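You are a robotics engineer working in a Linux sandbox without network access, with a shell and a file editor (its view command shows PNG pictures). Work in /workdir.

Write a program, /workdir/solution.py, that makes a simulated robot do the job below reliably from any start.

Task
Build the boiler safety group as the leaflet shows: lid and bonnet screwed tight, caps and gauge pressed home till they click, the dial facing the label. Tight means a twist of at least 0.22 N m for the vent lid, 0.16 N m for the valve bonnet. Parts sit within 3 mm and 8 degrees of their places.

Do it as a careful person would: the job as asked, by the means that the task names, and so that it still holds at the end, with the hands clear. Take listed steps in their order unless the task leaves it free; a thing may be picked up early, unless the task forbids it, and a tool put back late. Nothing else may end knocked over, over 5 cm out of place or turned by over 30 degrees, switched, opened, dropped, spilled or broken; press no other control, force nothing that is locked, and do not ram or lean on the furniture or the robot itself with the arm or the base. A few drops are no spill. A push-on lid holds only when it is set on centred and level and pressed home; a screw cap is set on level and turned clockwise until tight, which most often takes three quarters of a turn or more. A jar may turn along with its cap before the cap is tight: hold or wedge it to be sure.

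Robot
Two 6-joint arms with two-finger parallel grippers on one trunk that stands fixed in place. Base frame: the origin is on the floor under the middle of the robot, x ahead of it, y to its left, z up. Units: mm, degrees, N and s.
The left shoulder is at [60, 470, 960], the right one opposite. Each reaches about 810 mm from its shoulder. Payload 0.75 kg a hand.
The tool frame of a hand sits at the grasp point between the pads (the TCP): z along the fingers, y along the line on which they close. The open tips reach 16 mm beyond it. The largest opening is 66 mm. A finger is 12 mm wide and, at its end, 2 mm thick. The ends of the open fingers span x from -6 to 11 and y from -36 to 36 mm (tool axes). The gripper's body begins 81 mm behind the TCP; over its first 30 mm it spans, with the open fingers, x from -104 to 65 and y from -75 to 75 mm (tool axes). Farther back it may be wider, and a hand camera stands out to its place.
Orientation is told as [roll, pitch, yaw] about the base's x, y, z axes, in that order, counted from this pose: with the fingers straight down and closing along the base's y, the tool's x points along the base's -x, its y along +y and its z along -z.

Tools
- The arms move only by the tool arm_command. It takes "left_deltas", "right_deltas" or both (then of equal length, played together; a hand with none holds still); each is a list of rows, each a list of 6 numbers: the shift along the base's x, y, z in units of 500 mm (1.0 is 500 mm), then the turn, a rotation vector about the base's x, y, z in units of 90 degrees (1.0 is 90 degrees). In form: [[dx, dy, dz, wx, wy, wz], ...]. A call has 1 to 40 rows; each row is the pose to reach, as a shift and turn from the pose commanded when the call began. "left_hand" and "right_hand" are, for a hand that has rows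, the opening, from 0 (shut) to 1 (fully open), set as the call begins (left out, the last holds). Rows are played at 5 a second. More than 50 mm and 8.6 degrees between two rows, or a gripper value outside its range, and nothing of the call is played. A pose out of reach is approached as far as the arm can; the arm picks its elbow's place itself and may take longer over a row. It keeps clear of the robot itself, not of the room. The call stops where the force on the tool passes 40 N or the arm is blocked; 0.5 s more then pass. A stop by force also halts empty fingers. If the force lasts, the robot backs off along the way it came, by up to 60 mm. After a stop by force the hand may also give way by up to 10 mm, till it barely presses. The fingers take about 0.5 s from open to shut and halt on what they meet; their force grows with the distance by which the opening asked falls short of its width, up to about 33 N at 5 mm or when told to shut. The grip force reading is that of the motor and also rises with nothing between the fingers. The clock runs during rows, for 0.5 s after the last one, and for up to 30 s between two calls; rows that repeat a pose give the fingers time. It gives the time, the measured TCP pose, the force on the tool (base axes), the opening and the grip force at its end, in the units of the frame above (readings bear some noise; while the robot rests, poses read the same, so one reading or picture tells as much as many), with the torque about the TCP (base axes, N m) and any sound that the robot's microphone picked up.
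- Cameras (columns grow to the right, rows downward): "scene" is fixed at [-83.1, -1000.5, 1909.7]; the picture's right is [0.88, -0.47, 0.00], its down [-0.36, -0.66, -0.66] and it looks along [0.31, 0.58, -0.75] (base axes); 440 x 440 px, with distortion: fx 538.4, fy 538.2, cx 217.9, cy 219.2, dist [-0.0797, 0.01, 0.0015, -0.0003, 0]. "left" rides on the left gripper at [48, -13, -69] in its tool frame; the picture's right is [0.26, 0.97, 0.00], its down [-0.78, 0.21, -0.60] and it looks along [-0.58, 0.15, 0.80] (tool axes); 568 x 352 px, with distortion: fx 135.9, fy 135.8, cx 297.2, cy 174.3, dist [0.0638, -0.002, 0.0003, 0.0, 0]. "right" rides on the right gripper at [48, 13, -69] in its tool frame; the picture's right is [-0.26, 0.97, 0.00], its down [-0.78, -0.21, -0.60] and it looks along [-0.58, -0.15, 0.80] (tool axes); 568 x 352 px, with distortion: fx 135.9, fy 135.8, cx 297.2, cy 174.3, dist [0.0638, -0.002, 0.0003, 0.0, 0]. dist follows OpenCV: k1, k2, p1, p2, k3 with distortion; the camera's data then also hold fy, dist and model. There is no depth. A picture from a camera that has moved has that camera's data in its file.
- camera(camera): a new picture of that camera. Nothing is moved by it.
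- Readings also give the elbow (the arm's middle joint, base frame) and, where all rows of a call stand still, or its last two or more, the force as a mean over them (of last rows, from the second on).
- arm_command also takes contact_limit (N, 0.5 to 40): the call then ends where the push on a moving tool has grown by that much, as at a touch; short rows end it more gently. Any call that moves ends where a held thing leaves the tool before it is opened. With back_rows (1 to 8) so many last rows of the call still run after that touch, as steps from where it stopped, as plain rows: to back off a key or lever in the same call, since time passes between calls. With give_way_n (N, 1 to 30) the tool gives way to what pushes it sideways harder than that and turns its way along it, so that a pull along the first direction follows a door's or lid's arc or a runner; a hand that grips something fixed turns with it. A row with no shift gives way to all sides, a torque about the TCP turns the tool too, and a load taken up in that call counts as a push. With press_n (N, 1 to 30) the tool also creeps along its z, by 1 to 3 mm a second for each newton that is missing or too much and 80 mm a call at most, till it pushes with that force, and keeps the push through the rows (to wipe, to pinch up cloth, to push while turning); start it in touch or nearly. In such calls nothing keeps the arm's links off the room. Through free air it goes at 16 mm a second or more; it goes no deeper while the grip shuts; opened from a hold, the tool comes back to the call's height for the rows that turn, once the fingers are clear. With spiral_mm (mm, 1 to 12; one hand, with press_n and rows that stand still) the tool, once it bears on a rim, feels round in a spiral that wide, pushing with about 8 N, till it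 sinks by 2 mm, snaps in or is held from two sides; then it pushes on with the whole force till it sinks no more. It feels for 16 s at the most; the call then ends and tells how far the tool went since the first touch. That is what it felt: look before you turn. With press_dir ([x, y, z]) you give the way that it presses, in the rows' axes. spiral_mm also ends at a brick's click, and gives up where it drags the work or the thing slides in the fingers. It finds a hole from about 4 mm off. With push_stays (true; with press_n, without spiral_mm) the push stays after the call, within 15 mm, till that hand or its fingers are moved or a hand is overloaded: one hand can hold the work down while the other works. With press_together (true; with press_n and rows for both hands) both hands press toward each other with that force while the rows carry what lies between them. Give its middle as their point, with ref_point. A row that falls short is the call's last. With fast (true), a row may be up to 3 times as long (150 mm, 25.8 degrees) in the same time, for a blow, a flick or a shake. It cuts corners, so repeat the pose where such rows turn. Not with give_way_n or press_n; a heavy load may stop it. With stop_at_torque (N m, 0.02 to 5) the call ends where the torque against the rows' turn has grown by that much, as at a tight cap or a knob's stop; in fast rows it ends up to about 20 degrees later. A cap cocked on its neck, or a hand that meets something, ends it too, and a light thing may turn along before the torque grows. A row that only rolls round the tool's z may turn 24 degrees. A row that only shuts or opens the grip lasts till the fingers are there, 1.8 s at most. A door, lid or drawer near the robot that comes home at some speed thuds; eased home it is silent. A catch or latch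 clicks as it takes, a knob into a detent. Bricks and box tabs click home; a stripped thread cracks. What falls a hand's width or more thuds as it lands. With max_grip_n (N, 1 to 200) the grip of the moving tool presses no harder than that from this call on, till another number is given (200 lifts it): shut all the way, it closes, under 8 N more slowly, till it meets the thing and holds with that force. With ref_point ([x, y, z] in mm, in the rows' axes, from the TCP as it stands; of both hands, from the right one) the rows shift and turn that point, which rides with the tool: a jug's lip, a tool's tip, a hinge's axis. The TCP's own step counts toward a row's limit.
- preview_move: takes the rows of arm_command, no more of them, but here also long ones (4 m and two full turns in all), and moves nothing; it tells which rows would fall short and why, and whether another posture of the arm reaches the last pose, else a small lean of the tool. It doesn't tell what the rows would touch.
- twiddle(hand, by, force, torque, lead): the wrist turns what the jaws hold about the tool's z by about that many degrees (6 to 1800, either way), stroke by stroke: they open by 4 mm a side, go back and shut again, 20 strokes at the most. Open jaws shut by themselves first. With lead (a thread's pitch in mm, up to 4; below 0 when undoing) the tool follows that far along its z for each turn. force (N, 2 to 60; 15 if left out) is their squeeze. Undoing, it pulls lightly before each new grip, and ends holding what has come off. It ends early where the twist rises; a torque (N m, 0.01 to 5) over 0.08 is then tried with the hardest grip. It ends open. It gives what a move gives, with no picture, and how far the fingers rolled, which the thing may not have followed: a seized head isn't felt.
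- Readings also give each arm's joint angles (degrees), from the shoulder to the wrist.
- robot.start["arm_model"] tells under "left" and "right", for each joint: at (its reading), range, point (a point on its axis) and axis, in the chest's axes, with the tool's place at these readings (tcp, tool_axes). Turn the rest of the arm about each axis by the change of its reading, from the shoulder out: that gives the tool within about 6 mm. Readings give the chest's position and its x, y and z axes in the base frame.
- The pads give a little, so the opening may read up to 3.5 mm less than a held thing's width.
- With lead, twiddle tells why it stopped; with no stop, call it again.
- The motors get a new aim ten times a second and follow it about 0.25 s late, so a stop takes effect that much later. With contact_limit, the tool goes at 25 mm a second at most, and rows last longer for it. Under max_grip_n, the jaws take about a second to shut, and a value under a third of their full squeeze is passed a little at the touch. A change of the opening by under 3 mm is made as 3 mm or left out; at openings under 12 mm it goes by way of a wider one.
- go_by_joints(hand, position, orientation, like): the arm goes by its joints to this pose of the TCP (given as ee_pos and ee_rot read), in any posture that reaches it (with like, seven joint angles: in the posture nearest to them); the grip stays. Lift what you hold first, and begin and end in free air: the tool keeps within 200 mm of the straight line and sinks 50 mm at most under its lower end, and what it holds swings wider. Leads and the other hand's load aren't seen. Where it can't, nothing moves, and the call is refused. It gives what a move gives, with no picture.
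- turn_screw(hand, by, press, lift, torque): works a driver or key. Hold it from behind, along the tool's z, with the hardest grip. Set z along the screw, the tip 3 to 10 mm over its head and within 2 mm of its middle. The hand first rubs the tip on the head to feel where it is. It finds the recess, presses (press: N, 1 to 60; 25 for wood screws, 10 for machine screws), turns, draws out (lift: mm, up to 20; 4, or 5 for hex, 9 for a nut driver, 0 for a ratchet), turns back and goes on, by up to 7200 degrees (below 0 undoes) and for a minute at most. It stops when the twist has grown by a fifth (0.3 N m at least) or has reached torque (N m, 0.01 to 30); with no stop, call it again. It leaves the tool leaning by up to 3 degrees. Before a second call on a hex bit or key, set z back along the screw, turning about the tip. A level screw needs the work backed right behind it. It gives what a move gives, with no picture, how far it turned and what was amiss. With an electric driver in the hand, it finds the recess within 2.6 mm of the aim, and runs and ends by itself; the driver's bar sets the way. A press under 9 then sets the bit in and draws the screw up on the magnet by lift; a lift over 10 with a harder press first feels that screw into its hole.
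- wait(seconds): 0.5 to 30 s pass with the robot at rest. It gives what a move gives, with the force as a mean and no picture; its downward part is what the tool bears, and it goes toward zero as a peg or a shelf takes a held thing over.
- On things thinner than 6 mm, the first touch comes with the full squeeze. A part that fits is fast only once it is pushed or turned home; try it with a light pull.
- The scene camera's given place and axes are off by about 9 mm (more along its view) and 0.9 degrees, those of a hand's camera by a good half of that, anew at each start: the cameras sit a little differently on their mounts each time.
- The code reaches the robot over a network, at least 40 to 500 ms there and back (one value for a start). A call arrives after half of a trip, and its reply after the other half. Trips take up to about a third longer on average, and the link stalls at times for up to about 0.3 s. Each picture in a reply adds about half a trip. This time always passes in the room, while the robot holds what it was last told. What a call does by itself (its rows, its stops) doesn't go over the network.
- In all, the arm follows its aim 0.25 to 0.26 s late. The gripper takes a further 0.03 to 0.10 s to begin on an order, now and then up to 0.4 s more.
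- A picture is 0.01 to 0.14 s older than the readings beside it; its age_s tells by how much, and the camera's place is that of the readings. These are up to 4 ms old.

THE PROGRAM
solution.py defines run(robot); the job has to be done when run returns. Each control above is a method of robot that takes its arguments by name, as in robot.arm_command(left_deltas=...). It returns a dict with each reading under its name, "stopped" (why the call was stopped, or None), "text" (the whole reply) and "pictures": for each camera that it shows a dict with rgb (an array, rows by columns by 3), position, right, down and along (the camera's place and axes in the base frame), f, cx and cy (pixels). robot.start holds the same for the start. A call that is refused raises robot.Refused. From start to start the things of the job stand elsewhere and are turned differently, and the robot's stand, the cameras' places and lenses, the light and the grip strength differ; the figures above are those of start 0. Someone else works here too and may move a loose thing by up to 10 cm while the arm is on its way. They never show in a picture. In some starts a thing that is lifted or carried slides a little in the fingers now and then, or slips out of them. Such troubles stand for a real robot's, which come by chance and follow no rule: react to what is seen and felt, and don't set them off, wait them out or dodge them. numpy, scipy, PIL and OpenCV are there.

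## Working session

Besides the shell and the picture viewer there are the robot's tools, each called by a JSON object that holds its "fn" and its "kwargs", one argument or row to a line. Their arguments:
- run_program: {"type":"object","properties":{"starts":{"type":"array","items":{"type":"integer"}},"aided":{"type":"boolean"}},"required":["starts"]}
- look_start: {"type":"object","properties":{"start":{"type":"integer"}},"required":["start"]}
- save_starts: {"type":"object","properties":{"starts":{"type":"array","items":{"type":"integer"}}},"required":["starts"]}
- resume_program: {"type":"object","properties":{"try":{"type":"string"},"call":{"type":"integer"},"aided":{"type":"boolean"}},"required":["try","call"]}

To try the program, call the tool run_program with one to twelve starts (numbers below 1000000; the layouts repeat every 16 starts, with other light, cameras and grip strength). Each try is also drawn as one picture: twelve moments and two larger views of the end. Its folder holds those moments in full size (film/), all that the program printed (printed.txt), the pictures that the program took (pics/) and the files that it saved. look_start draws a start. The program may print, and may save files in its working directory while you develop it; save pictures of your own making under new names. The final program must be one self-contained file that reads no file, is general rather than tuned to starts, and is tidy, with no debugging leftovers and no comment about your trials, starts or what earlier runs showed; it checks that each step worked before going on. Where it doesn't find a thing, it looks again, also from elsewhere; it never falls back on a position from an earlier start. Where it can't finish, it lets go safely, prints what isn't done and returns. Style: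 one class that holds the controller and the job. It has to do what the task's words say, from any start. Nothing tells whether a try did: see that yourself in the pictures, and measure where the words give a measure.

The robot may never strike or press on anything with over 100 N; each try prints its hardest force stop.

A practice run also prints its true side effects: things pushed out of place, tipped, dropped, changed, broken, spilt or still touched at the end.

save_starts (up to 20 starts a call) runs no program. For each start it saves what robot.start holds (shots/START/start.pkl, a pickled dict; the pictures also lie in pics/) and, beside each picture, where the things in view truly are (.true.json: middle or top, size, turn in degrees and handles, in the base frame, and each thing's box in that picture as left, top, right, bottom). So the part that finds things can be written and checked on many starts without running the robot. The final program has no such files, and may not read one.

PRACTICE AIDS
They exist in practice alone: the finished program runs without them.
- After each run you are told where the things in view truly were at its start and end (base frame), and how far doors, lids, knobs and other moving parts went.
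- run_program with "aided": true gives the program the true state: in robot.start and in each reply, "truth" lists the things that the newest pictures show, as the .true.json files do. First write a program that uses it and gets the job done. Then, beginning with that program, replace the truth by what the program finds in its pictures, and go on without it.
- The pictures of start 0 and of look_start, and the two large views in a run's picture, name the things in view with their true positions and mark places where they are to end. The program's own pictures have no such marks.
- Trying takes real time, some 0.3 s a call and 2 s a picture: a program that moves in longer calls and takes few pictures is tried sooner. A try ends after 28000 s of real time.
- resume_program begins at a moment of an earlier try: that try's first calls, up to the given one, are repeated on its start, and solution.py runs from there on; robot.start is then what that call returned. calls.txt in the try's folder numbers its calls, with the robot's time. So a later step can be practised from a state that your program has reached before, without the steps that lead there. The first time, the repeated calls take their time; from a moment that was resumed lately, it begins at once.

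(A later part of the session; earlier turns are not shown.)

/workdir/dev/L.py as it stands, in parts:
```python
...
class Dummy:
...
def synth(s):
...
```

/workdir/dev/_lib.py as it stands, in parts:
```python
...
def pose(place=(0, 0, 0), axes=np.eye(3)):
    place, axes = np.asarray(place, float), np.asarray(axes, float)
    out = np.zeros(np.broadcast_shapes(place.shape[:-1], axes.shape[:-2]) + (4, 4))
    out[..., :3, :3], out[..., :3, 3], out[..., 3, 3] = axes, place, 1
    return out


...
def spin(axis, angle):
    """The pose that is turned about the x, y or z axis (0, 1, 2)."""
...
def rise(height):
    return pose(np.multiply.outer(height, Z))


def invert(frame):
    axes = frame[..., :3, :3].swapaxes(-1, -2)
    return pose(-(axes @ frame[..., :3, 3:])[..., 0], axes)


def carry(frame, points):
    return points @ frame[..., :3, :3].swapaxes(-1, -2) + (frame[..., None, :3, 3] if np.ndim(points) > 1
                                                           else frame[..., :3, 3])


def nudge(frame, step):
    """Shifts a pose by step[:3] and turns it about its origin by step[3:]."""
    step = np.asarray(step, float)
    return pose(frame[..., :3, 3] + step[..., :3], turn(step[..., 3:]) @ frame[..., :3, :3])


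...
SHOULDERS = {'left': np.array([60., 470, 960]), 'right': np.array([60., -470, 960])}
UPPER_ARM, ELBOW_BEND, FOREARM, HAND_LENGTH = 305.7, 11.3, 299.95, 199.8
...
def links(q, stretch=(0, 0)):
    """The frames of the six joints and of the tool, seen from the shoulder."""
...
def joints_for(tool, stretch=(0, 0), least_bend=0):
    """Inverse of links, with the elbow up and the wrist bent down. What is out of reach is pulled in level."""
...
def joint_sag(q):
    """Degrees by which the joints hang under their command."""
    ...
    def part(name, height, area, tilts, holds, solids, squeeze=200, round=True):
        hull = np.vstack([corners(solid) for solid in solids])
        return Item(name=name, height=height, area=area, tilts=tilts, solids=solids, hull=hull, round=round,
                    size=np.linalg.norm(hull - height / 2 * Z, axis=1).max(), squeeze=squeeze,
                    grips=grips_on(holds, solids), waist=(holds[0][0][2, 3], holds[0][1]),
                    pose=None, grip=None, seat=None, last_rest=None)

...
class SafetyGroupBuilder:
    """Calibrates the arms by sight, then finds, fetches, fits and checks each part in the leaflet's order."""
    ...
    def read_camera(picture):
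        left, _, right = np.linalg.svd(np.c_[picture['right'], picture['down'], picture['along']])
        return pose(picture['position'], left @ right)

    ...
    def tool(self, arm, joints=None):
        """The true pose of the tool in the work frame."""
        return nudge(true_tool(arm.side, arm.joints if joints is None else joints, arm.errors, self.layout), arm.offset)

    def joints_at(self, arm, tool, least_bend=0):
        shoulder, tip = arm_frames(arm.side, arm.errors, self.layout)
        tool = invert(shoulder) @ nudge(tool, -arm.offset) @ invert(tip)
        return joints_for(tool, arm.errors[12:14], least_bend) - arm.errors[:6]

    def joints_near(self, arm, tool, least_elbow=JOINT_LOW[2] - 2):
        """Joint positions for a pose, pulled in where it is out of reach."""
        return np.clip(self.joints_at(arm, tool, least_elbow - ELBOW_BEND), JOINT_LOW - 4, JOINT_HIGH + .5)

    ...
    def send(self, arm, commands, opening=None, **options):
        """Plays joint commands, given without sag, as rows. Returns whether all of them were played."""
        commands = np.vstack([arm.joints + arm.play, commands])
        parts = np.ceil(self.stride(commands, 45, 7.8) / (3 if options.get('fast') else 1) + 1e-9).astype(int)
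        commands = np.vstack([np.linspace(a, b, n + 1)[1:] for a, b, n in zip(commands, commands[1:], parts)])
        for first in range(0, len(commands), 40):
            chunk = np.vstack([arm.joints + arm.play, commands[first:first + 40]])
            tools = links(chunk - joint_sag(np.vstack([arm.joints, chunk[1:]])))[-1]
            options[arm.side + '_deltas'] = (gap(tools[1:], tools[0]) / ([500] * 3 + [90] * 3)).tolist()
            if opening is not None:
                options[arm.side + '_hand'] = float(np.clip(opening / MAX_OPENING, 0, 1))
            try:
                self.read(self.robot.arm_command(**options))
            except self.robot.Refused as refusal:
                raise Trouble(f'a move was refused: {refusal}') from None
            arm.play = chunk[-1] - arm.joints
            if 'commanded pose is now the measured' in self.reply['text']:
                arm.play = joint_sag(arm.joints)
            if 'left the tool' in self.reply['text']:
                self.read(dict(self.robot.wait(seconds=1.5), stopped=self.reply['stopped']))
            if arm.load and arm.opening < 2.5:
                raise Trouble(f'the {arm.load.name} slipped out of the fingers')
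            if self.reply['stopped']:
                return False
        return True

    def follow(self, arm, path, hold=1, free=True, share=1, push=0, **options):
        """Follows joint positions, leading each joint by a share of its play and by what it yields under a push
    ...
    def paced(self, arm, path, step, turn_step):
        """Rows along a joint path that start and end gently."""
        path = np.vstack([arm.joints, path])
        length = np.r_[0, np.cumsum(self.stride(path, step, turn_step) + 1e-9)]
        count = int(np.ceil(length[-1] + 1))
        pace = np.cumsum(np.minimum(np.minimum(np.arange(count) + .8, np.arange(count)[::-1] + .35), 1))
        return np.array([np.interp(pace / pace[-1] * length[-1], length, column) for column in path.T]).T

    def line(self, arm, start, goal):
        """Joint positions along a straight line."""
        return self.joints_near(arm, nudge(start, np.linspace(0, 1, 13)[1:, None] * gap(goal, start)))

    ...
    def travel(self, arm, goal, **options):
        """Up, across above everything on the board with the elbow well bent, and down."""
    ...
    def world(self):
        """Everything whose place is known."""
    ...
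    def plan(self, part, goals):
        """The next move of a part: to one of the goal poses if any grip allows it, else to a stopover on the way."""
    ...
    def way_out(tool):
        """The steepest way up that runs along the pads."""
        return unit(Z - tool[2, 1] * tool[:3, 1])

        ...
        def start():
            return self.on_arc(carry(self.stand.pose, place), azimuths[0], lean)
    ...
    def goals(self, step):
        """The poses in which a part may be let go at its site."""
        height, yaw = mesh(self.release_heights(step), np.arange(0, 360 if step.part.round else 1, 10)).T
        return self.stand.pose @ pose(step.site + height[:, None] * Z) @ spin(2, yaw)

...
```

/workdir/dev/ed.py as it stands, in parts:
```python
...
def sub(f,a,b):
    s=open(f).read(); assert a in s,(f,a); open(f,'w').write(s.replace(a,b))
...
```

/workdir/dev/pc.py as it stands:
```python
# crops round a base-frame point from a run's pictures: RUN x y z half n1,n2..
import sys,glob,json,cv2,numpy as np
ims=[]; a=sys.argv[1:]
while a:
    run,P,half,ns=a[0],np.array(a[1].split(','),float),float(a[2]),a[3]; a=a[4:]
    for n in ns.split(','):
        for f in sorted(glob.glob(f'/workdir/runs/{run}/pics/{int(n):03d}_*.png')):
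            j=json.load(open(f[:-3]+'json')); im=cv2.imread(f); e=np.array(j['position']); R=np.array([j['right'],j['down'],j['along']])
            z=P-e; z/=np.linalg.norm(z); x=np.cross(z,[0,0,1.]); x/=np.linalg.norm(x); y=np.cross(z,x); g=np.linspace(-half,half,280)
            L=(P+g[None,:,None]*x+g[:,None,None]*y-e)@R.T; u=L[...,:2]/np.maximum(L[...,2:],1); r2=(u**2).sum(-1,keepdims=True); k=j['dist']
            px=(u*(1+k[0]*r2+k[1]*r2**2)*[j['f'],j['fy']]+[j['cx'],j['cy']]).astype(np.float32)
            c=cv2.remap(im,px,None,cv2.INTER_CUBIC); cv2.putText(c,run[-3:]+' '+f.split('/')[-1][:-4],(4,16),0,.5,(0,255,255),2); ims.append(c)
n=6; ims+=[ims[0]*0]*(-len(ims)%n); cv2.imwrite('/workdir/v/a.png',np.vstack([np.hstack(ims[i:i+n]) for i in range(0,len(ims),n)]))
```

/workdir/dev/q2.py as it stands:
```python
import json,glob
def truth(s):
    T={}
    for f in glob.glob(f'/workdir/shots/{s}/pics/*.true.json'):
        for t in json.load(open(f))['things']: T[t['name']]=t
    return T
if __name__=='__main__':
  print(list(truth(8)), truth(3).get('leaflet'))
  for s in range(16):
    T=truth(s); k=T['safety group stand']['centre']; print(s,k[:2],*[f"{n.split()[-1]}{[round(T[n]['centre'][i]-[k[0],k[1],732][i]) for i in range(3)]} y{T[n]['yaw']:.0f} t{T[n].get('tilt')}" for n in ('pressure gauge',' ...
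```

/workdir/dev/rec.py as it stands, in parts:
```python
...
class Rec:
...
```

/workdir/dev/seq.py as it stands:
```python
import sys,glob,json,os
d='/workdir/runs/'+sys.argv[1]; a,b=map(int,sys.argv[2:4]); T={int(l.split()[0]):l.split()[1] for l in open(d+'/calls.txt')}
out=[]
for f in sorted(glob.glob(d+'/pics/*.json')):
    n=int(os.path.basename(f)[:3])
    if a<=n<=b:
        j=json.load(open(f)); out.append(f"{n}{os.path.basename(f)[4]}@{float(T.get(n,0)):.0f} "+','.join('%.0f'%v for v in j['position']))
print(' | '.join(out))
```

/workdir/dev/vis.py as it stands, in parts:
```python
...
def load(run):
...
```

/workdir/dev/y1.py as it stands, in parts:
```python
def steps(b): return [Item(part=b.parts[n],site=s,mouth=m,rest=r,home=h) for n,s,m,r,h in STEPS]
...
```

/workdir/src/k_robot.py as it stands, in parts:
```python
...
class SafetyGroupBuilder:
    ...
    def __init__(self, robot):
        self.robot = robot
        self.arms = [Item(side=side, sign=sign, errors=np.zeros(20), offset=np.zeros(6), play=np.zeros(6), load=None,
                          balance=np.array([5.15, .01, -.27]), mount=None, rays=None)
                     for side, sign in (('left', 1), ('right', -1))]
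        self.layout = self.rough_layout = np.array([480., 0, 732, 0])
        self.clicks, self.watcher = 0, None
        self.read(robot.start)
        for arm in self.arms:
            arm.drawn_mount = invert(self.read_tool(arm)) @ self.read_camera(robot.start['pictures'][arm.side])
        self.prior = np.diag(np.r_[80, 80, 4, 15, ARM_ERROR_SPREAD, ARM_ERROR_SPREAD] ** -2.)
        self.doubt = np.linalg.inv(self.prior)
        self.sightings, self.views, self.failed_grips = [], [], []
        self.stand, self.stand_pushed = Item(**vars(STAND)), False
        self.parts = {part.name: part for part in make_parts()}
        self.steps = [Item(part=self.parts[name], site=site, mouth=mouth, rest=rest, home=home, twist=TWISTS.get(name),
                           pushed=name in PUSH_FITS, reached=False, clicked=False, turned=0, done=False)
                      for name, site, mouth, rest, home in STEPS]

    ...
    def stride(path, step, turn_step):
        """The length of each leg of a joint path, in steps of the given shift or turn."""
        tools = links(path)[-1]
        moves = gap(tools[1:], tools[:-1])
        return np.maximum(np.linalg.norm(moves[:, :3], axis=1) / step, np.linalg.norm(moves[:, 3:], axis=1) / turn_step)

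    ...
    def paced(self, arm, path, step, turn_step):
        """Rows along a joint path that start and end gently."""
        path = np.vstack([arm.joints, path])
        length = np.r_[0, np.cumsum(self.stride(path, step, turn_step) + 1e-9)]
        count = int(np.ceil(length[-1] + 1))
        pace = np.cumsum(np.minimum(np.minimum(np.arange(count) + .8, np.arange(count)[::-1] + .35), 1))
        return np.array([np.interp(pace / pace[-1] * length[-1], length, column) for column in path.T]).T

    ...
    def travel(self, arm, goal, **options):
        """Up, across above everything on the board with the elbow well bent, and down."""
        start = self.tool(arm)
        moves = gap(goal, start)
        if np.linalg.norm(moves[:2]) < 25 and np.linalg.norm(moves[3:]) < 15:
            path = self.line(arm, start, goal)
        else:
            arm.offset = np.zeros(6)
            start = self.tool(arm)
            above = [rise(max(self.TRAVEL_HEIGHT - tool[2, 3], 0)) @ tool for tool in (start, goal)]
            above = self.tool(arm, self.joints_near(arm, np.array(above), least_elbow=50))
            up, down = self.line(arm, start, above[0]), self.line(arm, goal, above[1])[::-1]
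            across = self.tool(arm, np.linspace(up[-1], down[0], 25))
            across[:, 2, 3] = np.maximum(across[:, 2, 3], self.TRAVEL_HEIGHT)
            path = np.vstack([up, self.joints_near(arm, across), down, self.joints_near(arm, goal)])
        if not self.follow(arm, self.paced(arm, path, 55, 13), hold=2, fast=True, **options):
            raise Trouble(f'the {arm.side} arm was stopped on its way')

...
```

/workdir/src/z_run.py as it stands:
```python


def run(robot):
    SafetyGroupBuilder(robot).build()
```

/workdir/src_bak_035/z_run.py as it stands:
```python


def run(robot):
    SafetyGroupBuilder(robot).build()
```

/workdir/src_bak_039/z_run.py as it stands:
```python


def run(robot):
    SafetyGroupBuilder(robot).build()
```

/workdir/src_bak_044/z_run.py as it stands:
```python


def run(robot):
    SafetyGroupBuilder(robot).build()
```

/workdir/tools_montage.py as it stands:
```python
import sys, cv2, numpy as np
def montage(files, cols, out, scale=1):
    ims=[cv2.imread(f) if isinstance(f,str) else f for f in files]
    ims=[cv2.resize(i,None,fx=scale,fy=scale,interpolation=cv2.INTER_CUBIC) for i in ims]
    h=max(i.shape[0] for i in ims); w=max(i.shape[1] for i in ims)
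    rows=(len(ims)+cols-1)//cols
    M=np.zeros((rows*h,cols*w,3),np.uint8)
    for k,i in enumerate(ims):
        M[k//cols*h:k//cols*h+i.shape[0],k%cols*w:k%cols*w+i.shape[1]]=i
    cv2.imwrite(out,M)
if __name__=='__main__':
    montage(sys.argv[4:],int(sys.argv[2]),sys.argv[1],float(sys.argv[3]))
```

```bash
cd /workdir/dev; head -75 ../runs/050_start210/calls.txt | sed 's/arm_command/A/; s/ s / /' | tr '\n' ';'; echo; python seq.py 050_start210 0 30; cat > ../solution.py <<'E'
def run(robot):
    print(robot.start['text'])
E
```

```text
1 5.2 A;2 7.8 A;3 10.9 A;4 11.2 camera;5 14.7 A;6 15.0 camera;7 18.1 A;8 18.5 camera;9 21.8 A;10 22.2 camera;11 25.4 A;12 25.8 camera;13 28.5 A;14 28.9 camera;15 31.7 A;16 32.0 camera;17 35.0 A;18 35.4 camera;19 38.6 A;20 38.9 camera;21 41.2 A;22 44.5 A;23 44.9 camera;24 47.9 A;25 48.3 camera;26 51.7 A;27 52.0 camera;28 55.5 A;29 55.8 camera;30 59.0 A;31 59.4 camera;32 62.2 A;33 62.5 camera;34 65.3 A;35 65.7 camera;36 68.6 A;37 68.9 camera;38 72.2 A;39 72.5 camera;40 74.9 A;41 98.4 A;42 98.7 camera;43 102.7 A;44 103.0 camera;45 111.2 A;46 111.6 camera;47 114.5 A;48 115.8 A;49 117.2 A;50 118.5 A;51 120.7 A;52 122.7 A;53 126.9 A;54 131.0 A;55 131.4 camera;56 132.0 camera;57 134.3 A;58 134.6 camera;59 135.2 camera;60 137.0 A;61 138.3 A;62 139.5 A;63 140.7 A;64 142.7 A;65 144.3 A;66 144.7 camera;67 145.4 camera;68 147.2 A;69 148.5 A;70 149.7 A;71 150.9 A;72 153.0 A;73 155.0 A;74 157.1 A;75 158.7 A;
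0l@0 219,100,1139 | 0r@0 280,-120,1123 | 0s@0 332,-586,1469 | 6l@15 384,154,1018 | 8l@18 414,162,958 | 11l@25 476,308,982 | 13l@28 440,430,972 | 16l@32 529,557,984 | 18l@35 558,372,985 | 21l@41 526,224,977 | 23l@45 298,275,986 | 26l@52 290,509,982 | 30r@59 391,-40,1022
```

{"fn": "resume_program", "kwargs": {
  "try": "050_start210",
  "call": 468,
  "aided": true
}}

```text
start 210: the program ran to its end; ended at 991 s after 0 calls; force stops 4, the hardest at 40 N; side effects: none; picture: runs/051_start210/film.png
truly, at the start (base frame, mm): float middle [505.0, 334.0, 756.0], turned 1.0 degrees; fibre washer middle [433.0, 410.0, 741.0], turned -90.0 degrees; valve spindle middle [427.0, -198.0, 762.0], turned 26.0 degrees; spring middle [443.0, -142.0, 749.0], turned -80.0 degrees; spring collar middle [377.0, -203.0, 736.0], turned 88.0 degrees; vent lid middle [579.0, 375.0, 748.0], turned 12.0 degrees; vent cap middle [550.0, 254.0, 739.0], turned 164.0 degrees; valve bonnet middle [590.0, -43.0, 750.0], turned -126.0 degrees; valve cap middle [354.0, -142.0, 741.0], turned 59.0 degrees; pressure gauge middle [621.0, 451.0, 744.0], turned -178.0 degrees; safety group stand middle [473.0, 120.0, 782.0], turned -90.0 degrees; safety group kit board middle [503.0, 120.0, 735.0], turned -90.0 degrees
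truly, at the end (base frame, mm): float middle [474.0, 195.0, 816.0], turned -129.0 degrees; fibre washer middle [474.0, 195.0, 821.0], turned 154.0 degrees; valve spindle middle [473.0, 46.0, 828.0], turned 174.0 degrees; spring collar middle [474.0, 46.0, 842.0], turned -31.0 degrees; vent lid middle [473.0, 195.0, 839.0], turned 92.0 degrees; vent cap middle [473.0, 195.0, 853.0], turned -107.0 degrees; valve bonnet middle [581.0, -39.0, 750.0], turned -177.0 degrees; valve cap middle [354.0, -142.0, 741.0], turned 59.0 degrees; pressure gauge middle [621.0, 451.0, 744.0], turned -178.0 degrees; safety group stand middle [473.0, 120.0, 782.0], turned -90.0 degrees; safety group kit board middle [503.0, 120.0, 735.0], turned -90.0 degrees; leaflet middle [792.0, 63.0, 853.0], turned -83.0 degrees; blue thermometer middle [598.0, 624.0, 743.0], turned -90.0 degrees
clock: 990.5
left_ee_pos: [338.3, 432.1, 1029.6]
left_ee_rot: [0.0, -2.6, -8.6]
left_force: [0.5, 0.1, 0.4]
left_wrist_torque: [0.0, -0.01, 0.01]
left_gripper_width: 65.9
left_finger_force: 0.0
left_joint angles: [7.7, -16.1, 0.0, 112.9, 0.0, 80.6, -0.9]
left_elbow: [33.9, 473.2, 1264.9]
right_ee_pos: [563.5, -64.4, 808.6]
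right_ee_rot: [8.3, -24.4, 53.1]
right_force: [-2.6, -2.6, -0.1]
right_wrist_torque: [-0.04, 0.12, 0.01]
right_gripper_width: 47.7
right_finger_force: 0.0
right_joint angles: [34.1, 58.5, 0.0, 46.5, 18.9, 56.0, -28.9]
right_elbow: [297.8, -309.0, 1066.0]
right joints allow a turn about the tool's z of: [200.0, -140.0]
chest position: [-0.0, -0.0, 960.0]
chest axes: [[1.0, 0.0, 0.0], [0.0, 1.0, 0.0], [0.0, 0.0, 1.0]]
stops so far: 4, the hardest at 40 N
stopped in row 3 (right hand): the force on the tool passed its limit at 40 N (the readings are from after the stop); the commanded pose is now the measured one
```

```bash
cd /workdir/dev; cat mk.py; python - <<'E'
import glob,json
calls=[l.split() for l in open('/workdir/runs/050_start210/calls.txt')]
cams=[int(c[0]) for c in calls if c[-1]=='camera']
fs=sorted(f for f in glob.glob('/workdir/runs/050_start210/pics/*.json') if '/000_' not in f)
print(len(cams),len(fs))
from L import *
st=pickle.load(open('/workdir/shots/2/start.pkl','rb')); r=Dummy(); r.start=st; b=SafetyGroupBuilder(r)
for c,f in zip(cams,fs):
    if c>440 or 40<c<60:
        j=json.load(open(f)); arm=b.arms['right' in f]
        q=joints_for(pose(-SHOULDERS[arm.side])@b.read_camera(j)@invert(arm.drawn_mount))
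        print(c,f.split('/')[-1],q.round(1),(links(q)[-1][:3,3]+SHOULDERS[arm.side]).round())
E
```

```text
import glob,sys,re
def source(files=None): return ''.join(open(f).read() for f in sorted(glob.glob('/workdir/src/[a-y]_*.py')))
def clean(s): return re.sub(r'^ *self\.note\(.*\n','',s,flags=re.M)
if __name__=='__main__':
    s=source()
    if len(sys.argv)==1: s=clean(s)
    for f in sys.argv[1:] or ['/workdir/src/z_run.py']: s+=open(f).read()
    compile(s,'solution.py','exec')
    open('/workdir/solution.py','w').write(s)
134 134
42 054_left.json [-11.1  27.1  97.1 -15.9  46.4  52.8] [517. 340. 839.]
44 056_left.json [-19.8  24.7 100.7  13.7  44.9 -55.6] [504. 345. 839.]
46 059_left.json [ -18.    37.4   81.5    4.3   69.7 -152.9] [505. 341. 820.]
55 070_left.json [-35.9  27.   82.3   5.9  63.8 -41.5] [474. 194. 903.]
56 071_right.json [ 35.7  62.6  36.2  70.1  60.  -84.7] [518.  59. 926.]
58 074_left.json [-35.3  27.3  84.8   5.5  60.2 -41.1] [474. 197. 889.]
59 075_right.json [ 35.7  62.7  36.   70.1  60.  -84.6] [518.  59. 926.]
441 490_right.json [ 36.4  60.1  49.6  20.6  34.3 -24.2] [594. -28. 801.]
453 503_right.json [ 45.8  61.9  35.5 -24.1  59.7  57.4] [578. -39. 841.]
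459 509_right.json [ 45.5  61.6  36.  -24.   59.3  56.6] [580. -42. 841.]
465 515_right.json [ 45.5  61.3  36.3 -24.3  59.3  56.7] [580. -42. 842.]
467 517_right.json [ 34.2  62.5  34.3  19.   56.1 -28.9] [595. -42. 841.]
473 523_right.json [ 43.8  59.6  39.1 -19.4  61.2  54.1] [574. -58. 837.]
475 525_right.json [ 33.4  62.4  33.8  18.8  56.6 -28.1] [601. -49. 845.]
481 532_right.json [ 43.9  62.3  33.7 -18.9  63.2  52.9] [579. -52. 838.]
487 538_right.json [ 44.1  60.4  38.6 -19.5  61.   54.2] [572. -55. 832.]
489 540_right.json [ 33.3  60.6  35.6  19.   56.7 -28.3] [599. -50. 854.]
495 546_right.json [ 44.   59.6  39.7 -19.3  60.4  54.3] [572. -56. 834.]
497 548_right.json [ 33.4  61.5  34.   18.2  57.  -27.5] [602. -50. 853.]
503 554_right.json [ 44.1  60.2  38.3 -19.6  61.4  54.6] [572. -55. 834.]
505 556_right.json [ 33.4  61.8  33.8  18.8  57.1 -28. ] [601. -49. 851.]
511 563_right.json [ 43.8  59.2  40.1 -19.5  60.6  54.5] [573. -59. 836.]
513 565_right.json [ 33.5  62.5  32.7  18.5  57.7 -27.5] [601. -48. 850.]
```

```bash
cd /workdir/dev; cat > z3.py <<'E'
from L import *
b=synth(2); arm=b.arms[1]; part=b.parts['valve bonnet']
for s in b.steps[:7]: s.part.seat=pose(s.site+s.home*Z)
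for a in b.arms: a.mount=a.drawn_mount
class Stop(Exception): pass
def cmd(**k):
    d=np.array(k['right_deltas'])*([500]*3+[90]*3); t0=links(arm.joints+arm.play-joint_sag(arm.joints))[-1]
    print(np.c_[d,joints_for(nudge(t0,d))].round(1)); raise Stop
b.robot.arm_command=cmd
for flip in (0,180):
    f=spin(2,-177-90+flip)@spin(1,93); h=carry(f,part.hull); part.pose=pose(np.array([581-473,-39-120,18])-(h.max(0)+h.min(0))/2)@f
    b.world(); m=b.plan(part,b.goals(b.steps[7])); goal=m.start@invert(m.grip); print(m.arm.side,m.cost,m.final,b.joints_at(m.arm,goal),goal[:3,3])
    arm.joints=np.array([34.2,62.5,34.3,19.,56.1,-28.9])
    try: b.travel(arm,pose(40*b.way_out(goal))@goal)
    except Stop: pass
E
python z3.py
```

```text
right 56.46951074684675 False [ 36.13  62.74  49.78  20.68  38.65 -75.68] [ 102.49 -159.09   29.58]
[[-12.   -7.7  45.7   0.7  -0.7  -0.   34.2  52.5  42.1  19.5  55.4 -29.1]
 [-29.1 -20.3  88.1   0.1  -0.4   0.   34.2  44.9  47.9  18.7  57.6 -28.3]
 [-39.5 -22.8 111.6  -1.4  -3.3   4.5  34.7  41.5  49.7  17.9  58.8 -32.6]
 [-39.6 -17.2  91.9  -5.2  -8.4  13.6  35.4  43.3  49.7  17.   57.6 -43. ]
 [-41.2 -12.1  91.9  -8.4 -14.6  22.8  36.1  43.4  49.7  16.1  56.9 -53.5]
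 [-42.9  -7.1  92.  -11.7 -20.7  31.9  36.8  43.4  49.7  15.1  56.1 -63.9]
 [-42.1  -3.2  58.7 -12.3 -22.5  34.7  37.   45.1  53.   16.2  51.1 -68.8]
 [-39.2  -1.1  10.  -12.4 -22.5  34.7  37.   48.7  55.8  17.8  45.  -71.2]
 [-36.3   0.8 -38.7 -12.4 -22.5  34.6  37.   53.4  56.4  19.6  40.  -73.6]
 [-33.4   3.  -52.3 -12.3 -22.9  34.5  37.   55.3  55.6  20.3  38.5 -74.5]
 [-33.4   3.  -52.3 -12.3 -22.9  34.5  37.   55.3  55.6  20.3  38.5 -74.5]
 [-33.4   3.  -52.3 -12.3 -22.9  34.5  37.   55.3  55.6  20.3  38.5 -74.5]]
right 28.41455918327483 True [30.48 67.55 43.68 39.88 48.47 92.83] [ 108.36 -171.81   23.51]
[[ -13.4   -8.7   49.6    0.7   -0.7   -0.    34.2   51.7   42.7   19.4   55.4  -29.1]
 [ -32.4  -22.5   96.8    0.    -0.3    0.    34.2   43.6   48.6   18.6   58.1  -28.1]
 [ -38.   -26.3  112.     3.1    4.8   -7.1   33.9   41.6   49.7   19.7   59.4  -19.4]
 [ -37.   -25.1   94.9    5.9   12.9  -17.2   33.6   43.5   49.1   21.    59.6   -7.6]
 [ -37.5  -24.9   94.9    9.4   20.   -27.2   33.3   43.6   49.1   22.3   59.9    4.3]
 [ -37.8  -24.7   94.9   12.7   27.3  -37.2   33.    43.7   49.    23.6   60.1   16.1]
 [ -38.2  -24.4   95.    15.9   34.7  -47.2   32.7   43.9   49.    24.9   60.3   27.9]
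 [ -38.5  -24.2   95.    18.8   42.1  -57.2   32.3   44.    49.    26.2   60.5   39.7]
 [ -38.8  -24.    95.    21.6   49.6  -67.2   32.    44.1   49.    27.5   60.7   51.6]
 [ -40.4  -24.6   91.6   23.6   57.4  -77.4   31.7   44.3   49.5   28.8   60.9   63.4]
 [ -40.6  -24.4   91.7   25.7   65.   -87.5   31.4   44.4   49.6   30.2   61.1   75.2]
 [ -40.7  -24.2   91.7   27.6   72.7  -97.6   31.1   44.5   49.6   31.5   61.2   87. ]
 [ -40.8  -24.    91.8   29.1   80.4 -107.7   30.8   44.7   49.7   32.8   61.4   98.8]
 [ -36.1  -21.7   66.5   30.5   84.3 -113.    30.7   46.6   51.2   34.6   58.2  102.8]
 [ -29.5  -17.9   12.8   30.5   84.2 -112.9   30.7   51.7   52.    36.9   53.4   98.5]
 [ -21.1  -13.1  -37.7   31.    84.2 -112.5   30.7   58.1   49.5   39.    49.9   95.1]
 [ -18.8  -11.8  -56.5   31.    84.2 -112.5   30.7   60.7   48.1   39.6   49.    94.1]
 [ -18.8  -11.8  -56.5   31.    84.2 -112.5   30.7   60.7   48.1   39.6   49.    94.1]
 [ -18.8  -11.8  -56.5   31.    84.2 -112.5   30.7   60.7   48.1   39.6   49.    94.1]]
```

```bash
cd /workdir/dev; cat > z4.py <<'E'

def run(robot):
    r=Rec(robot)
    r.start=dict(robot.start,pictures={h:r.camera(camera=h)['pictures'][h] for h in ('left','right')})
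    b=SafetyGroupBuilder(r); b.layout=np.array([473.,120,732,0]); arm=b.arms[1]
    def slow(q): return b.follow(arm,b.paced(arm,np.linspace(arm.joints,q,10)[1:],10,4),hold=2)
    for name,q0 in (('e34',[34.2,60.5,34.3,19.,56.1,-28.9]),('e31',[34.2,61.5,31.5,19.,56.1,-28.9]),('e45',[34.2,55,45,19.,56.1,-28.9]),('e60',[34.2,48,60,19.,56.1,-28.9])):
      for least in (50,29):
        out=[]
        for step in (25,35,45,55,70,90):
            q0=np.array(q0); slow(q0-[0,6,0,0,0,0]); slow(q0)
            start=b.tool(arm); above=b.tool(arm,b.joints_near(arm,rise(max(215-start[2,3],0))@start,least_elbow=least))
            path=b.line(arm,start,above)
            ok=b.follow(arm,b.paced(arm,path,step,13),hold=2,fast=True)
            ok2=ok and b.follow(arm,b.paced(arm,np.vstack([path[::-1][1:],q0]),step,13),hold=2,fast=True)
            out.append(f'{step}:{int(ok)}{int(ok2)}')
            if not ok2: break
        print(name,least,*out)
E
python mk.py rec.py dbg.py z4.py
```

```text
(no output)
```

{"fn": "resume_program", "kwargs": {
  "try": "050_start210",
  "call": 468,
  "aided": true
}}

```text
start 210: the program ran to its end; ended at 1437 s after 180 calls; force stops 3, the hardest at 40 N; side effects: none; picture: runs/052_start210/film.png
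truly, at the start (base frame, mm): float middle [505.0, 334.0, 756.0], turned 1.0 degrees; fibre washer middle [433.0, 410.0, 741.0], turned -90.0 degrees; valve spindle middle [427.0, -198.0, 762.0], turned 26.0 degrees; spring middle [443.0, -142.0, 749.0], turned -80.0 degrees; spring collar middle [377.0, -203.0, 736.0], turned 88.0 degrees; vent lid middle [579.0, 375.0, 748.0], turned 12.0 degrees; vent cap middle [550.0, 254.0, 739.0], turned 164.0 degrees; valve bonnet middle [590.0, -43.0, 750.0], turned -126.0 degrees; valve cap middle [354.0, -142.0, 741.0], turned 59.0 degrees; pressure gauge middle [621.0, 451.0, 744.0], turned -178.0 degrees; safety group stand middle [473.0, 120.0, 782.0], turned -90.0 degrees; safety group kit board middle [503.0, 120.0, 735.0], turned -90.0 degrees
truly, at the end (base frame, mm): fibre washer middle [474.0, 195.0, 821.0], turned 154.0 degrees; vent lid middle [473.0, 195.0, 839.0], turned 92.0 degrees; vent cap middle [473.0, 195.0, 853.0], turned -107.0 degrees; valve bonnet middle [581.0, -39.0, 750.0], turned -177.0 degrees; valve cap middle [354.0, -142.0, 741.0], turned 59.0 degrees; pressure gauge middle [621.0, 451.0, 744.0], turned -178.0 degrees; safety group stand middle [473.0, 120.0, 782.0], turned -90.0 degrees; safety group kit board middle [503.0, 120.0, 735.0], turned -90.0 degrees; leaflet middle [792.0, 63.0, 853.0], turned -83.0 degrees; blue thermometer middle [598.0, 624.0, 743.0], turned -90.0 degrees
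e34 50 25:11 35:11 45:11 55:11 70:00
e34 29 25:11 35:11 45:11 55:11 70:11 90:11
e31 50 25:11 35:11 45:11 55:00
e31 29 25:11 35:11 45:11 55:11 70:11 90:11
e45 50 25:11 35:11 45:11 55:11 70:11 90:11
e45 29 25:11 35:11 45:11 55:11 70:11 90:11
e60 50 25:11 35:11 45:11 55:11 70:11 90:11
e60 29 25:11 35:11 45:11 55:11 70:11 90:11
```

```bash
cd /workdir/dev; cat ed.py e1.py | head -30; cat > pl.py <<'E'
# list camera calls of a clean run with picture number, time and TCP in the work frame: RUN standx standy a b
import sys,glob,json
from L import *
run=sys.argv[1]; sx,sy,a,b_=map(float,sys.argv[2:6])
calls=[l.split() for l in open(f'/workdir/runs/{run}/calls.txt')]
cams=[(int(c[0]),float(c[1])) for c in calls if c[-1]=='camera']
fs=sorted(f for f in glob.glob(f'/workdir/runs/{run}/pics/*.json') if '/000_' not in f)
r=Dummy(); r.start=pickle.load(open('/workdir/shots/2/start.pkl','rb')); b=SafetyGroupBuilder(r); out=[]
for (c,t),f in zip(cams,fs):
    if a<=c<=b_:
        j=json.load(open(f)); arm=b.arms['right' in f]; T=b.read_camera(j)@invert(arm.drawn_mount)
        out.append(f"c{c} {t:.0f}s p{f.split('/')[-1].split('_')[0]}{arm.side[0]} "+','.join('%.0f'%v for v in T[:3,3]-[sx,sy,732]))
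print(' | '.join(out))
E
python pl.py 050_start208 473 -30 500 800
```

```text
import os
os.chdir('/workdir/src')
def sub(f,a,b):
    s=open(f).read(); assert a in s,(f,a); open(f,'w').write(s.replace(a,b))
def between(f,a,z,b):
    s=open(f).read(); i=s.index(a); j=s.index(z,i) if z else len(s); open(f,'w').write(s[:i]+b+s[j:])
from ed import *
between('n_job.py',"    def slip_over(self","    def lower(self",'''    def wiggle_down(self, arm, place, yaw):
        """Lowers a ring in small circles over a rim at that place, so that no side of it stays on the rim."""
        share = np.linspace(0, 1, 33)[:, None]
        places = place + 1.5 * spin(2, 4 * 360 * share[:, 0])[:, :3, 0] + (2 - 8 * share) * Z
        self.follow(arm, self.joints_near(arm, self.upright(arm, places, yaw)), hold=0, free=False)
        self.note('wiggled', arm.load, self.foot(arm) - place, arm.force.round())

''')
sub('n_job.py',"            place = self.slip_over(arm, step, place, yaw)\n","            self.wiggle_down(arm, place + step.mouth * Z, yaw)\n")
# a lost part is first looked for where it last rested or was set on
sub('d_parts.py',"seat=None, lost_at=0 * Z)","seat=None, last_rest=None)")
sub('l_find.py',"mistakes, place = [], part.lost_at","mistakes, place = [], 0 * Z")
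sub('n_job.py',"part.lost_at, part.pose, part.grip = tool[:3, 3], None, None","part.pose, part.grip = part.last_rest, None")
sub('n_job.py',"arm.load, part.grip, part.width = part, grip @ move.grip, move.width","arm.load, part.grip, part.width, part.last_rest = part, grip @ move.grip, move.width, part.pose")
sub('n_job.py',"        step.reached = True\n","        step.reached, part.last_rest = True, self.stand.pose @ pose(step.site + step.rest * Z) @ spin(2, yaw)\n")
sub('n_job.py',"""        self.travel(arm, rise(25) @ frame @ invert(part.grip))
""","""        self.travel(arm, rise(25) @ frame @ invert(part.grip))
        part.last_rest = frame
""")
sub('n_job.py','''"""Empties both hands after a trouble and takes them clear of the work."""''','''"""Empties both hands after a trouble and takes them clear of the work. A part that has slipped out is first
        looked for where it was last taken or brought."""''')
c504 1010s p1241r 18,-308,177 | c505 1010s p1244l 17,299,178 | c508 1018s p1247r -111,-308,175 | c510 1021s p1250l -110,301,178 | c512 1024s p1253r 137,-303,176 | c514 1035s p1256l 133,299,175 | c523 1050s p1259r 9,-441,176 | c529 1060s p1262l 13,440,179 | c531 1064s p1265r -117,-443,176 | c533 1076s p1268l -115,443,177 | c542 1096s p126l -6,71,155 | c543 1096s p1272r 133,-441,176 | c545 1098s p1275l 133,440,179 | c546 1098s p1278r -22,-15,176 | c557 1116s p127r -73,-24,178 | c559 1120s p1280r 8,-16,186 | c561 1125s p1282r -112,-15,180 | c570 1143s p1284r 73,-27,158 | c571 1143s p1286r 12,-161,181 | c573 1145s p1289l 6,152,177 | c574 1146s p1292r -115,-167,177 | c581 1154s p1295l -125,151,175 | c582 1154s p1298r 101,-148,172 | c590 1179s p1301l 93,144,178 | c591 1180s p1304r 9,-297,178 | c614 1230s p1307l 5,291,179 | c616 1233s p130l 122,347,104 | c618 1236s p1310r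 -118,-301,177 | c620 1241s p1313l -121,293,176 | c622 1245s p1316r 124,-294,176 | c624 1249s p1319l 124,291,177 | c626 1252s p1322r 5,-429,177 | c628 1256s p1325l 2,429,178 | c631 1263s p1328r -124,-433,178 | c634 1270s p1331l -124,431,181 | c636 1274s p1335r 127,-430,178 | c638 1277s p1338l 122,428,178 | c640 1279s p133l 102,349,105 | c642 1288s p1344r 8,-16,176 | c644 1292s p1346r 20,-26,181 | c646 1296s p1348r -100,-18,176 | c648 1300s p1350r 106,-45,171 | c650 1303s p1352r 24,-167,177 | c653 1311s p1355l 19,159,174 | c656 1318s p1358r -107,-169,179 | c659 1325s p135l 79,375,102 | c662 1332s p1361l -108,159,177 | c665 1338s p1364r 123,-173,174 | c668 1344s p1367l 111,179,170 | c670 1347s p1370r 17,-305,175 | c672 1351s p1373l 16,299,177 | c675 1356s p1376r -108,-310,176 | c677 1359s p1379l -109,299,179 | c679 1363s p1382r 132,-307,175 | c682 1368s p1385l 133,300,179 | c684 1372s p1388r 11,-439,177 | c686 1375s p138l 103,338,65 | c689 1380s p1391l 13,442,177 | c691 1384s p1394r -118,-442,176 | c693 1388s p1397l -115,444,179 | c696 1393s p1401r 134,-440,175 | c698 1396s p1404l 134,440,174 | c700 1400s p1407r -2,-14,187 | c702 1403s p1409r 12,-16,191 | c704 1406s p1411r -111,-17,176 | c707 1413s p1413r 74,-28,160 | c710 1420s p1415r 12,-158,181 | c713 1427s p1418l 6,155,178 | c716 1434s p1421r -115,-164,176 | c719 1440s p1424l -123,155,175 | c722 1446s p1427r 101,-146,172 | c724 1449s p1430l 97,144,178 | c726 1453s p1433r 9,-296,178 | c729 1459s p1436l 5,290,177 | c731 1462s p1439r -119,-302,175 | c733 1466s p1442l -124,295,177 | c736 1472s p1445r 129,-296,176 | c738 1475s p1448l 123,289,175 | c740 1479s p1451r 5,-429,177 | c743 1484s p1454l 3,433,177 | c745 1488s p1457r -123,-434,176 | c747 1491s p1460l -126,429,179 | c753 1502s p1463r 125,-432,178 | c755 1505s p1466l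 125,429,176 | c757 1509s p1473r 7,-13,177 | c759 1512s p1475r 20,-26,182 | c761 1515s p1477r -100,-19,175 | c764 1522s p1479r 109,-46,169 | c767 1528s p147l -2,65,153 | c770 1534s p1481r 20,-166,179 | c773 1541s p1484l 18,160,176 | c776 1549s p1487r -101,-168,177 | c779 1556s p148r -83,-12,197 | c782 1561s p1490l -108,159,176 | c785 1566s p1493r 124,-176,171 | c788 1572s p1496l 109,176,174 | c791 1578s p1499r 17,-305,177 | c794 1584s p1502l 17,299,178 | c797 1590s p1505r -110,-309,176 | c800 1595s p1508l -111,299,178
```

```bash
cd /workdir/dev; sed -i "s|^fs=sorted(\(.*\))$|fs=sorted((\1),key=lambda f:int(f.split('/')[-1].split('_')[0]))|" pl.py; python pl.py 050_start208 473 -30 500 700; cat > e1.py <<'E'
from ed import *
sub('k_robot.py','''        """Rows along a joint path that start and end gently."""
        path = np.vstack([arm.joints, path])
        length = np.r_[0, np.cumsum(self.stride(path, step, turn_step) + 1e-9)]
''','''        """Rows along a joint path that start and end gently. A nearly straight elbow is moved slowly, since its
        torque reads as a large force."""
        path = np.vstack([arm.joints, path])
        bending = abs(np.diff(175 / np.maximum(path[:, 2] - ELBOW_BEND, 15)))
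        length = np.r_[0, np.cumsum(np.maximum(self.stride(path, step, turn_step), bending) + 1e-9)]
''')
sub('k_robot.py','''        if not self.follow(arm, self.paced(arm, path, 55, 13), hold=2, fast=True, **options):
''','''        if not self.follow(arm, self.paced(arm, path, 55 * self.haste, 13 * self.haste), hold=2, fast=True, **options):
            self.haste = max(.7 * self.haste, .3)
''')
sub('k_robot.py',"self.clicks, self.watcher = 0, None","self.clicks, self.watcher, self.haste = 0, None, 1")
E
python e1.py
```

```text
c504 1010s p557r 2,-79,183 | c505 1010s p558l -118,6,207 | c508 1018s p561r 164,-77,113 | c510 1021s p563r 171,-79,99 | c512 1024s p565r 153,-81,99 | c514 1035s p567r 168,-60,54 | c523 1050s p577r 71,-203,54 | c529 1060s p583r 73,-215,107 | c531 1064s p585r 74,-190,102 | c533 1076s p587r 63,-214,58 | c542 1096s p597r -6,-7,142 | c543 1096s p598l -123,4,186 | c545 1098s p600r -3,-11,125 | c546 1098s p601l -122,4,186 | c557 1116s p612r 13,-16,183 | c559 1120s p614r 13,-9,174 | c561 1125s p616r 7,-1,158 | c570 1143s p625r -2,1,148 | c571 1143s p626l -145,32,153 | c573 1145s p628r 1,-1,131 | c574 1146s p629l -145,32,152 | c581 1154s p637r 0,-0,136 | c582 1154s p638l -146,33,150 | c590 1179s p646r -4,7,130 | c591 1180s p647l -146,33,148 | c614 1230s p671r 34,-28,149 | c616 1233s p673r 36,-11,157 | c618 1236s p675r 26,-32,151 | c620 1241s p677r 31,-29,182 | c622 1245s p679r 18,-23,181 | c624 1249s p681r 111,-46,169 | c626 1252s p683r -104,-13,178 | c628 1256s p685r 23,-172,175 | c631 1263s p688l 19,158,176 | c634 1270s p691r 125,-170,175 | c636 1274s p693r 63,-44,133 | c638 1277s p695r 82,-46,137 | c640 1279s p698r 64,-53,132 | c642 1288s p700r 68,-54,175 | c644 1292s p702r 16,-21,181 | c646 1296s p704r 97,-56,159 | c648 1300s p706r 20,-168,175 | c650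 1303s p708r 122,-175,172 | c653 1311s p711l 19,158,177 | c656 1318s p714r -103,-16,177 | c659 1325s p717l 112,178,174 | c662 1332s p720r -106,-171,176 | c665 1338s p723l -111,160,176 | c668 1344s p726r 17,-307,176 | c670 1347s p729r 133,-303,172 | c672 1351s p731r -110,-305,179 | c675 1356s p734l 16,303,178 | c677 1359s p736l 131,302,175 | c679 1363s p738l -109,297,179 | c682 1368s p741r 12,-443,173 | c684 1372s p743r 130,-437,173 | c686 1375s p745r -116,-443,179 | c689 1380s p748l 12,445,177 | c691 1384s p750l 129,439,178 | c693 1388s p752l -113,443,177 | c696 1393s p755r 40,-36,184 | c698 1396s p757r 9,-16,186 | c700 1400s p759r 79,-27,164
```

```bash
cd /workdir/dev; python pc.py 050_start208 638,-96,748 60 561,563,565,567 050_start208 540,-235,748 60 583,585,587 050_start208 473,-30,835 60 597,598,600,601,612,614,616,625,626,628,629,637,638,646,647 050_start208 548,-57,748 70 671,673,675,681,693,695,698,700; sed -n 505,616p ../runs/050_start208/calls.txt | sed 's/arm_command/A/; s/ s / /' | tr '\n' ';'
```

```text
505 1010.5 camera;506 1014.3 A;507 1017.5 A;508 1017.6 camera;509 1021.2 A;510 1021.3 camera;511 1024.0 A;512 1024.2 camera;513 1035.3 A;514 1035.4 camera;515 1038.4 A;516 1039.5 A;517 1040.5 A;518 1041.5 A;519 1042.6 A;520 1044.6 A;521 1046.2 A;522 1049.9 A;523 1050.0 camera;524 1051.9 A;525 1054.0 A;526 1055.4 A;527 1057.2 A;528 1060.0 A;529 1060.1 camera;530 1063.8 A;531 1064.0 camera;532 1076.1 A;533 1076.3 camera;534 1079.5 A;535 1080.5 A;536 1081.5 A;537 1082.6 A;538 1084.6 A;539 1086.3 A;540 1091.5 A;541 1095.3 A;542 1095.5 camera;543 1095.8 camera;544 1097.9 A;545 1098.0 camera;546 1098.4 camera;547 1099.8 A;548 1100.9 A;549 1101.9 A;550 1103.0 A;551 1104.8 A;552 1106.3 A;553 1107.5 A;554 1109.3 A;555 1112.6 A;556 1116.2 A;557 1116.3 camera;558 1119.5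 A;559 1119.6 camera;560 1124.7 A;561 1124.8 camera;562 1128.3 A;563 1129.3 A;564 1130.3 A;565 1131.4 A;566 1133.4 A;567 1135.1 A;568 1138.3 A;569 1142.5 A;570 1142.7 camera;571 1143.0 camera;572 1145.2 A;573 1145.3 camera;574 1145.7 camera;575 1147.1 A;576 1148.2 A;577 1149.2 A;578 1150.3 A;579 1152.1 A;580 1153.5 A;581 1153.7 camera;582 1154.2 camera;583 1155.6 A;584 1156.7 A;585 1157.7 A;586 1158.7 A;587 1161.0 A;588 1177.8 A;589 1179.3 A;590 1179.4 camera;591 1179.8 camera;592 1181.2 A;593 1182.2 A;594 1183.3 A;595 1184.3 A;596 1186.4 A;597 1201.8 A;598 1203.5 A;599 1205.1 A;600 1206.8 A;601 1208.4 A;602 1210.0 A;603 1211.7 A;604 1213.3 A;605 1214.6 A;606 1216.0 A;607 1217.9 A;608 1218.9 A;609 1220.8 A;610 1222.0 A;611 1223.6 A;612 1226.9 A;613 1229.5 A;614 1229.6 camera;615 1232.5 A;616 1232.6 camera;
```

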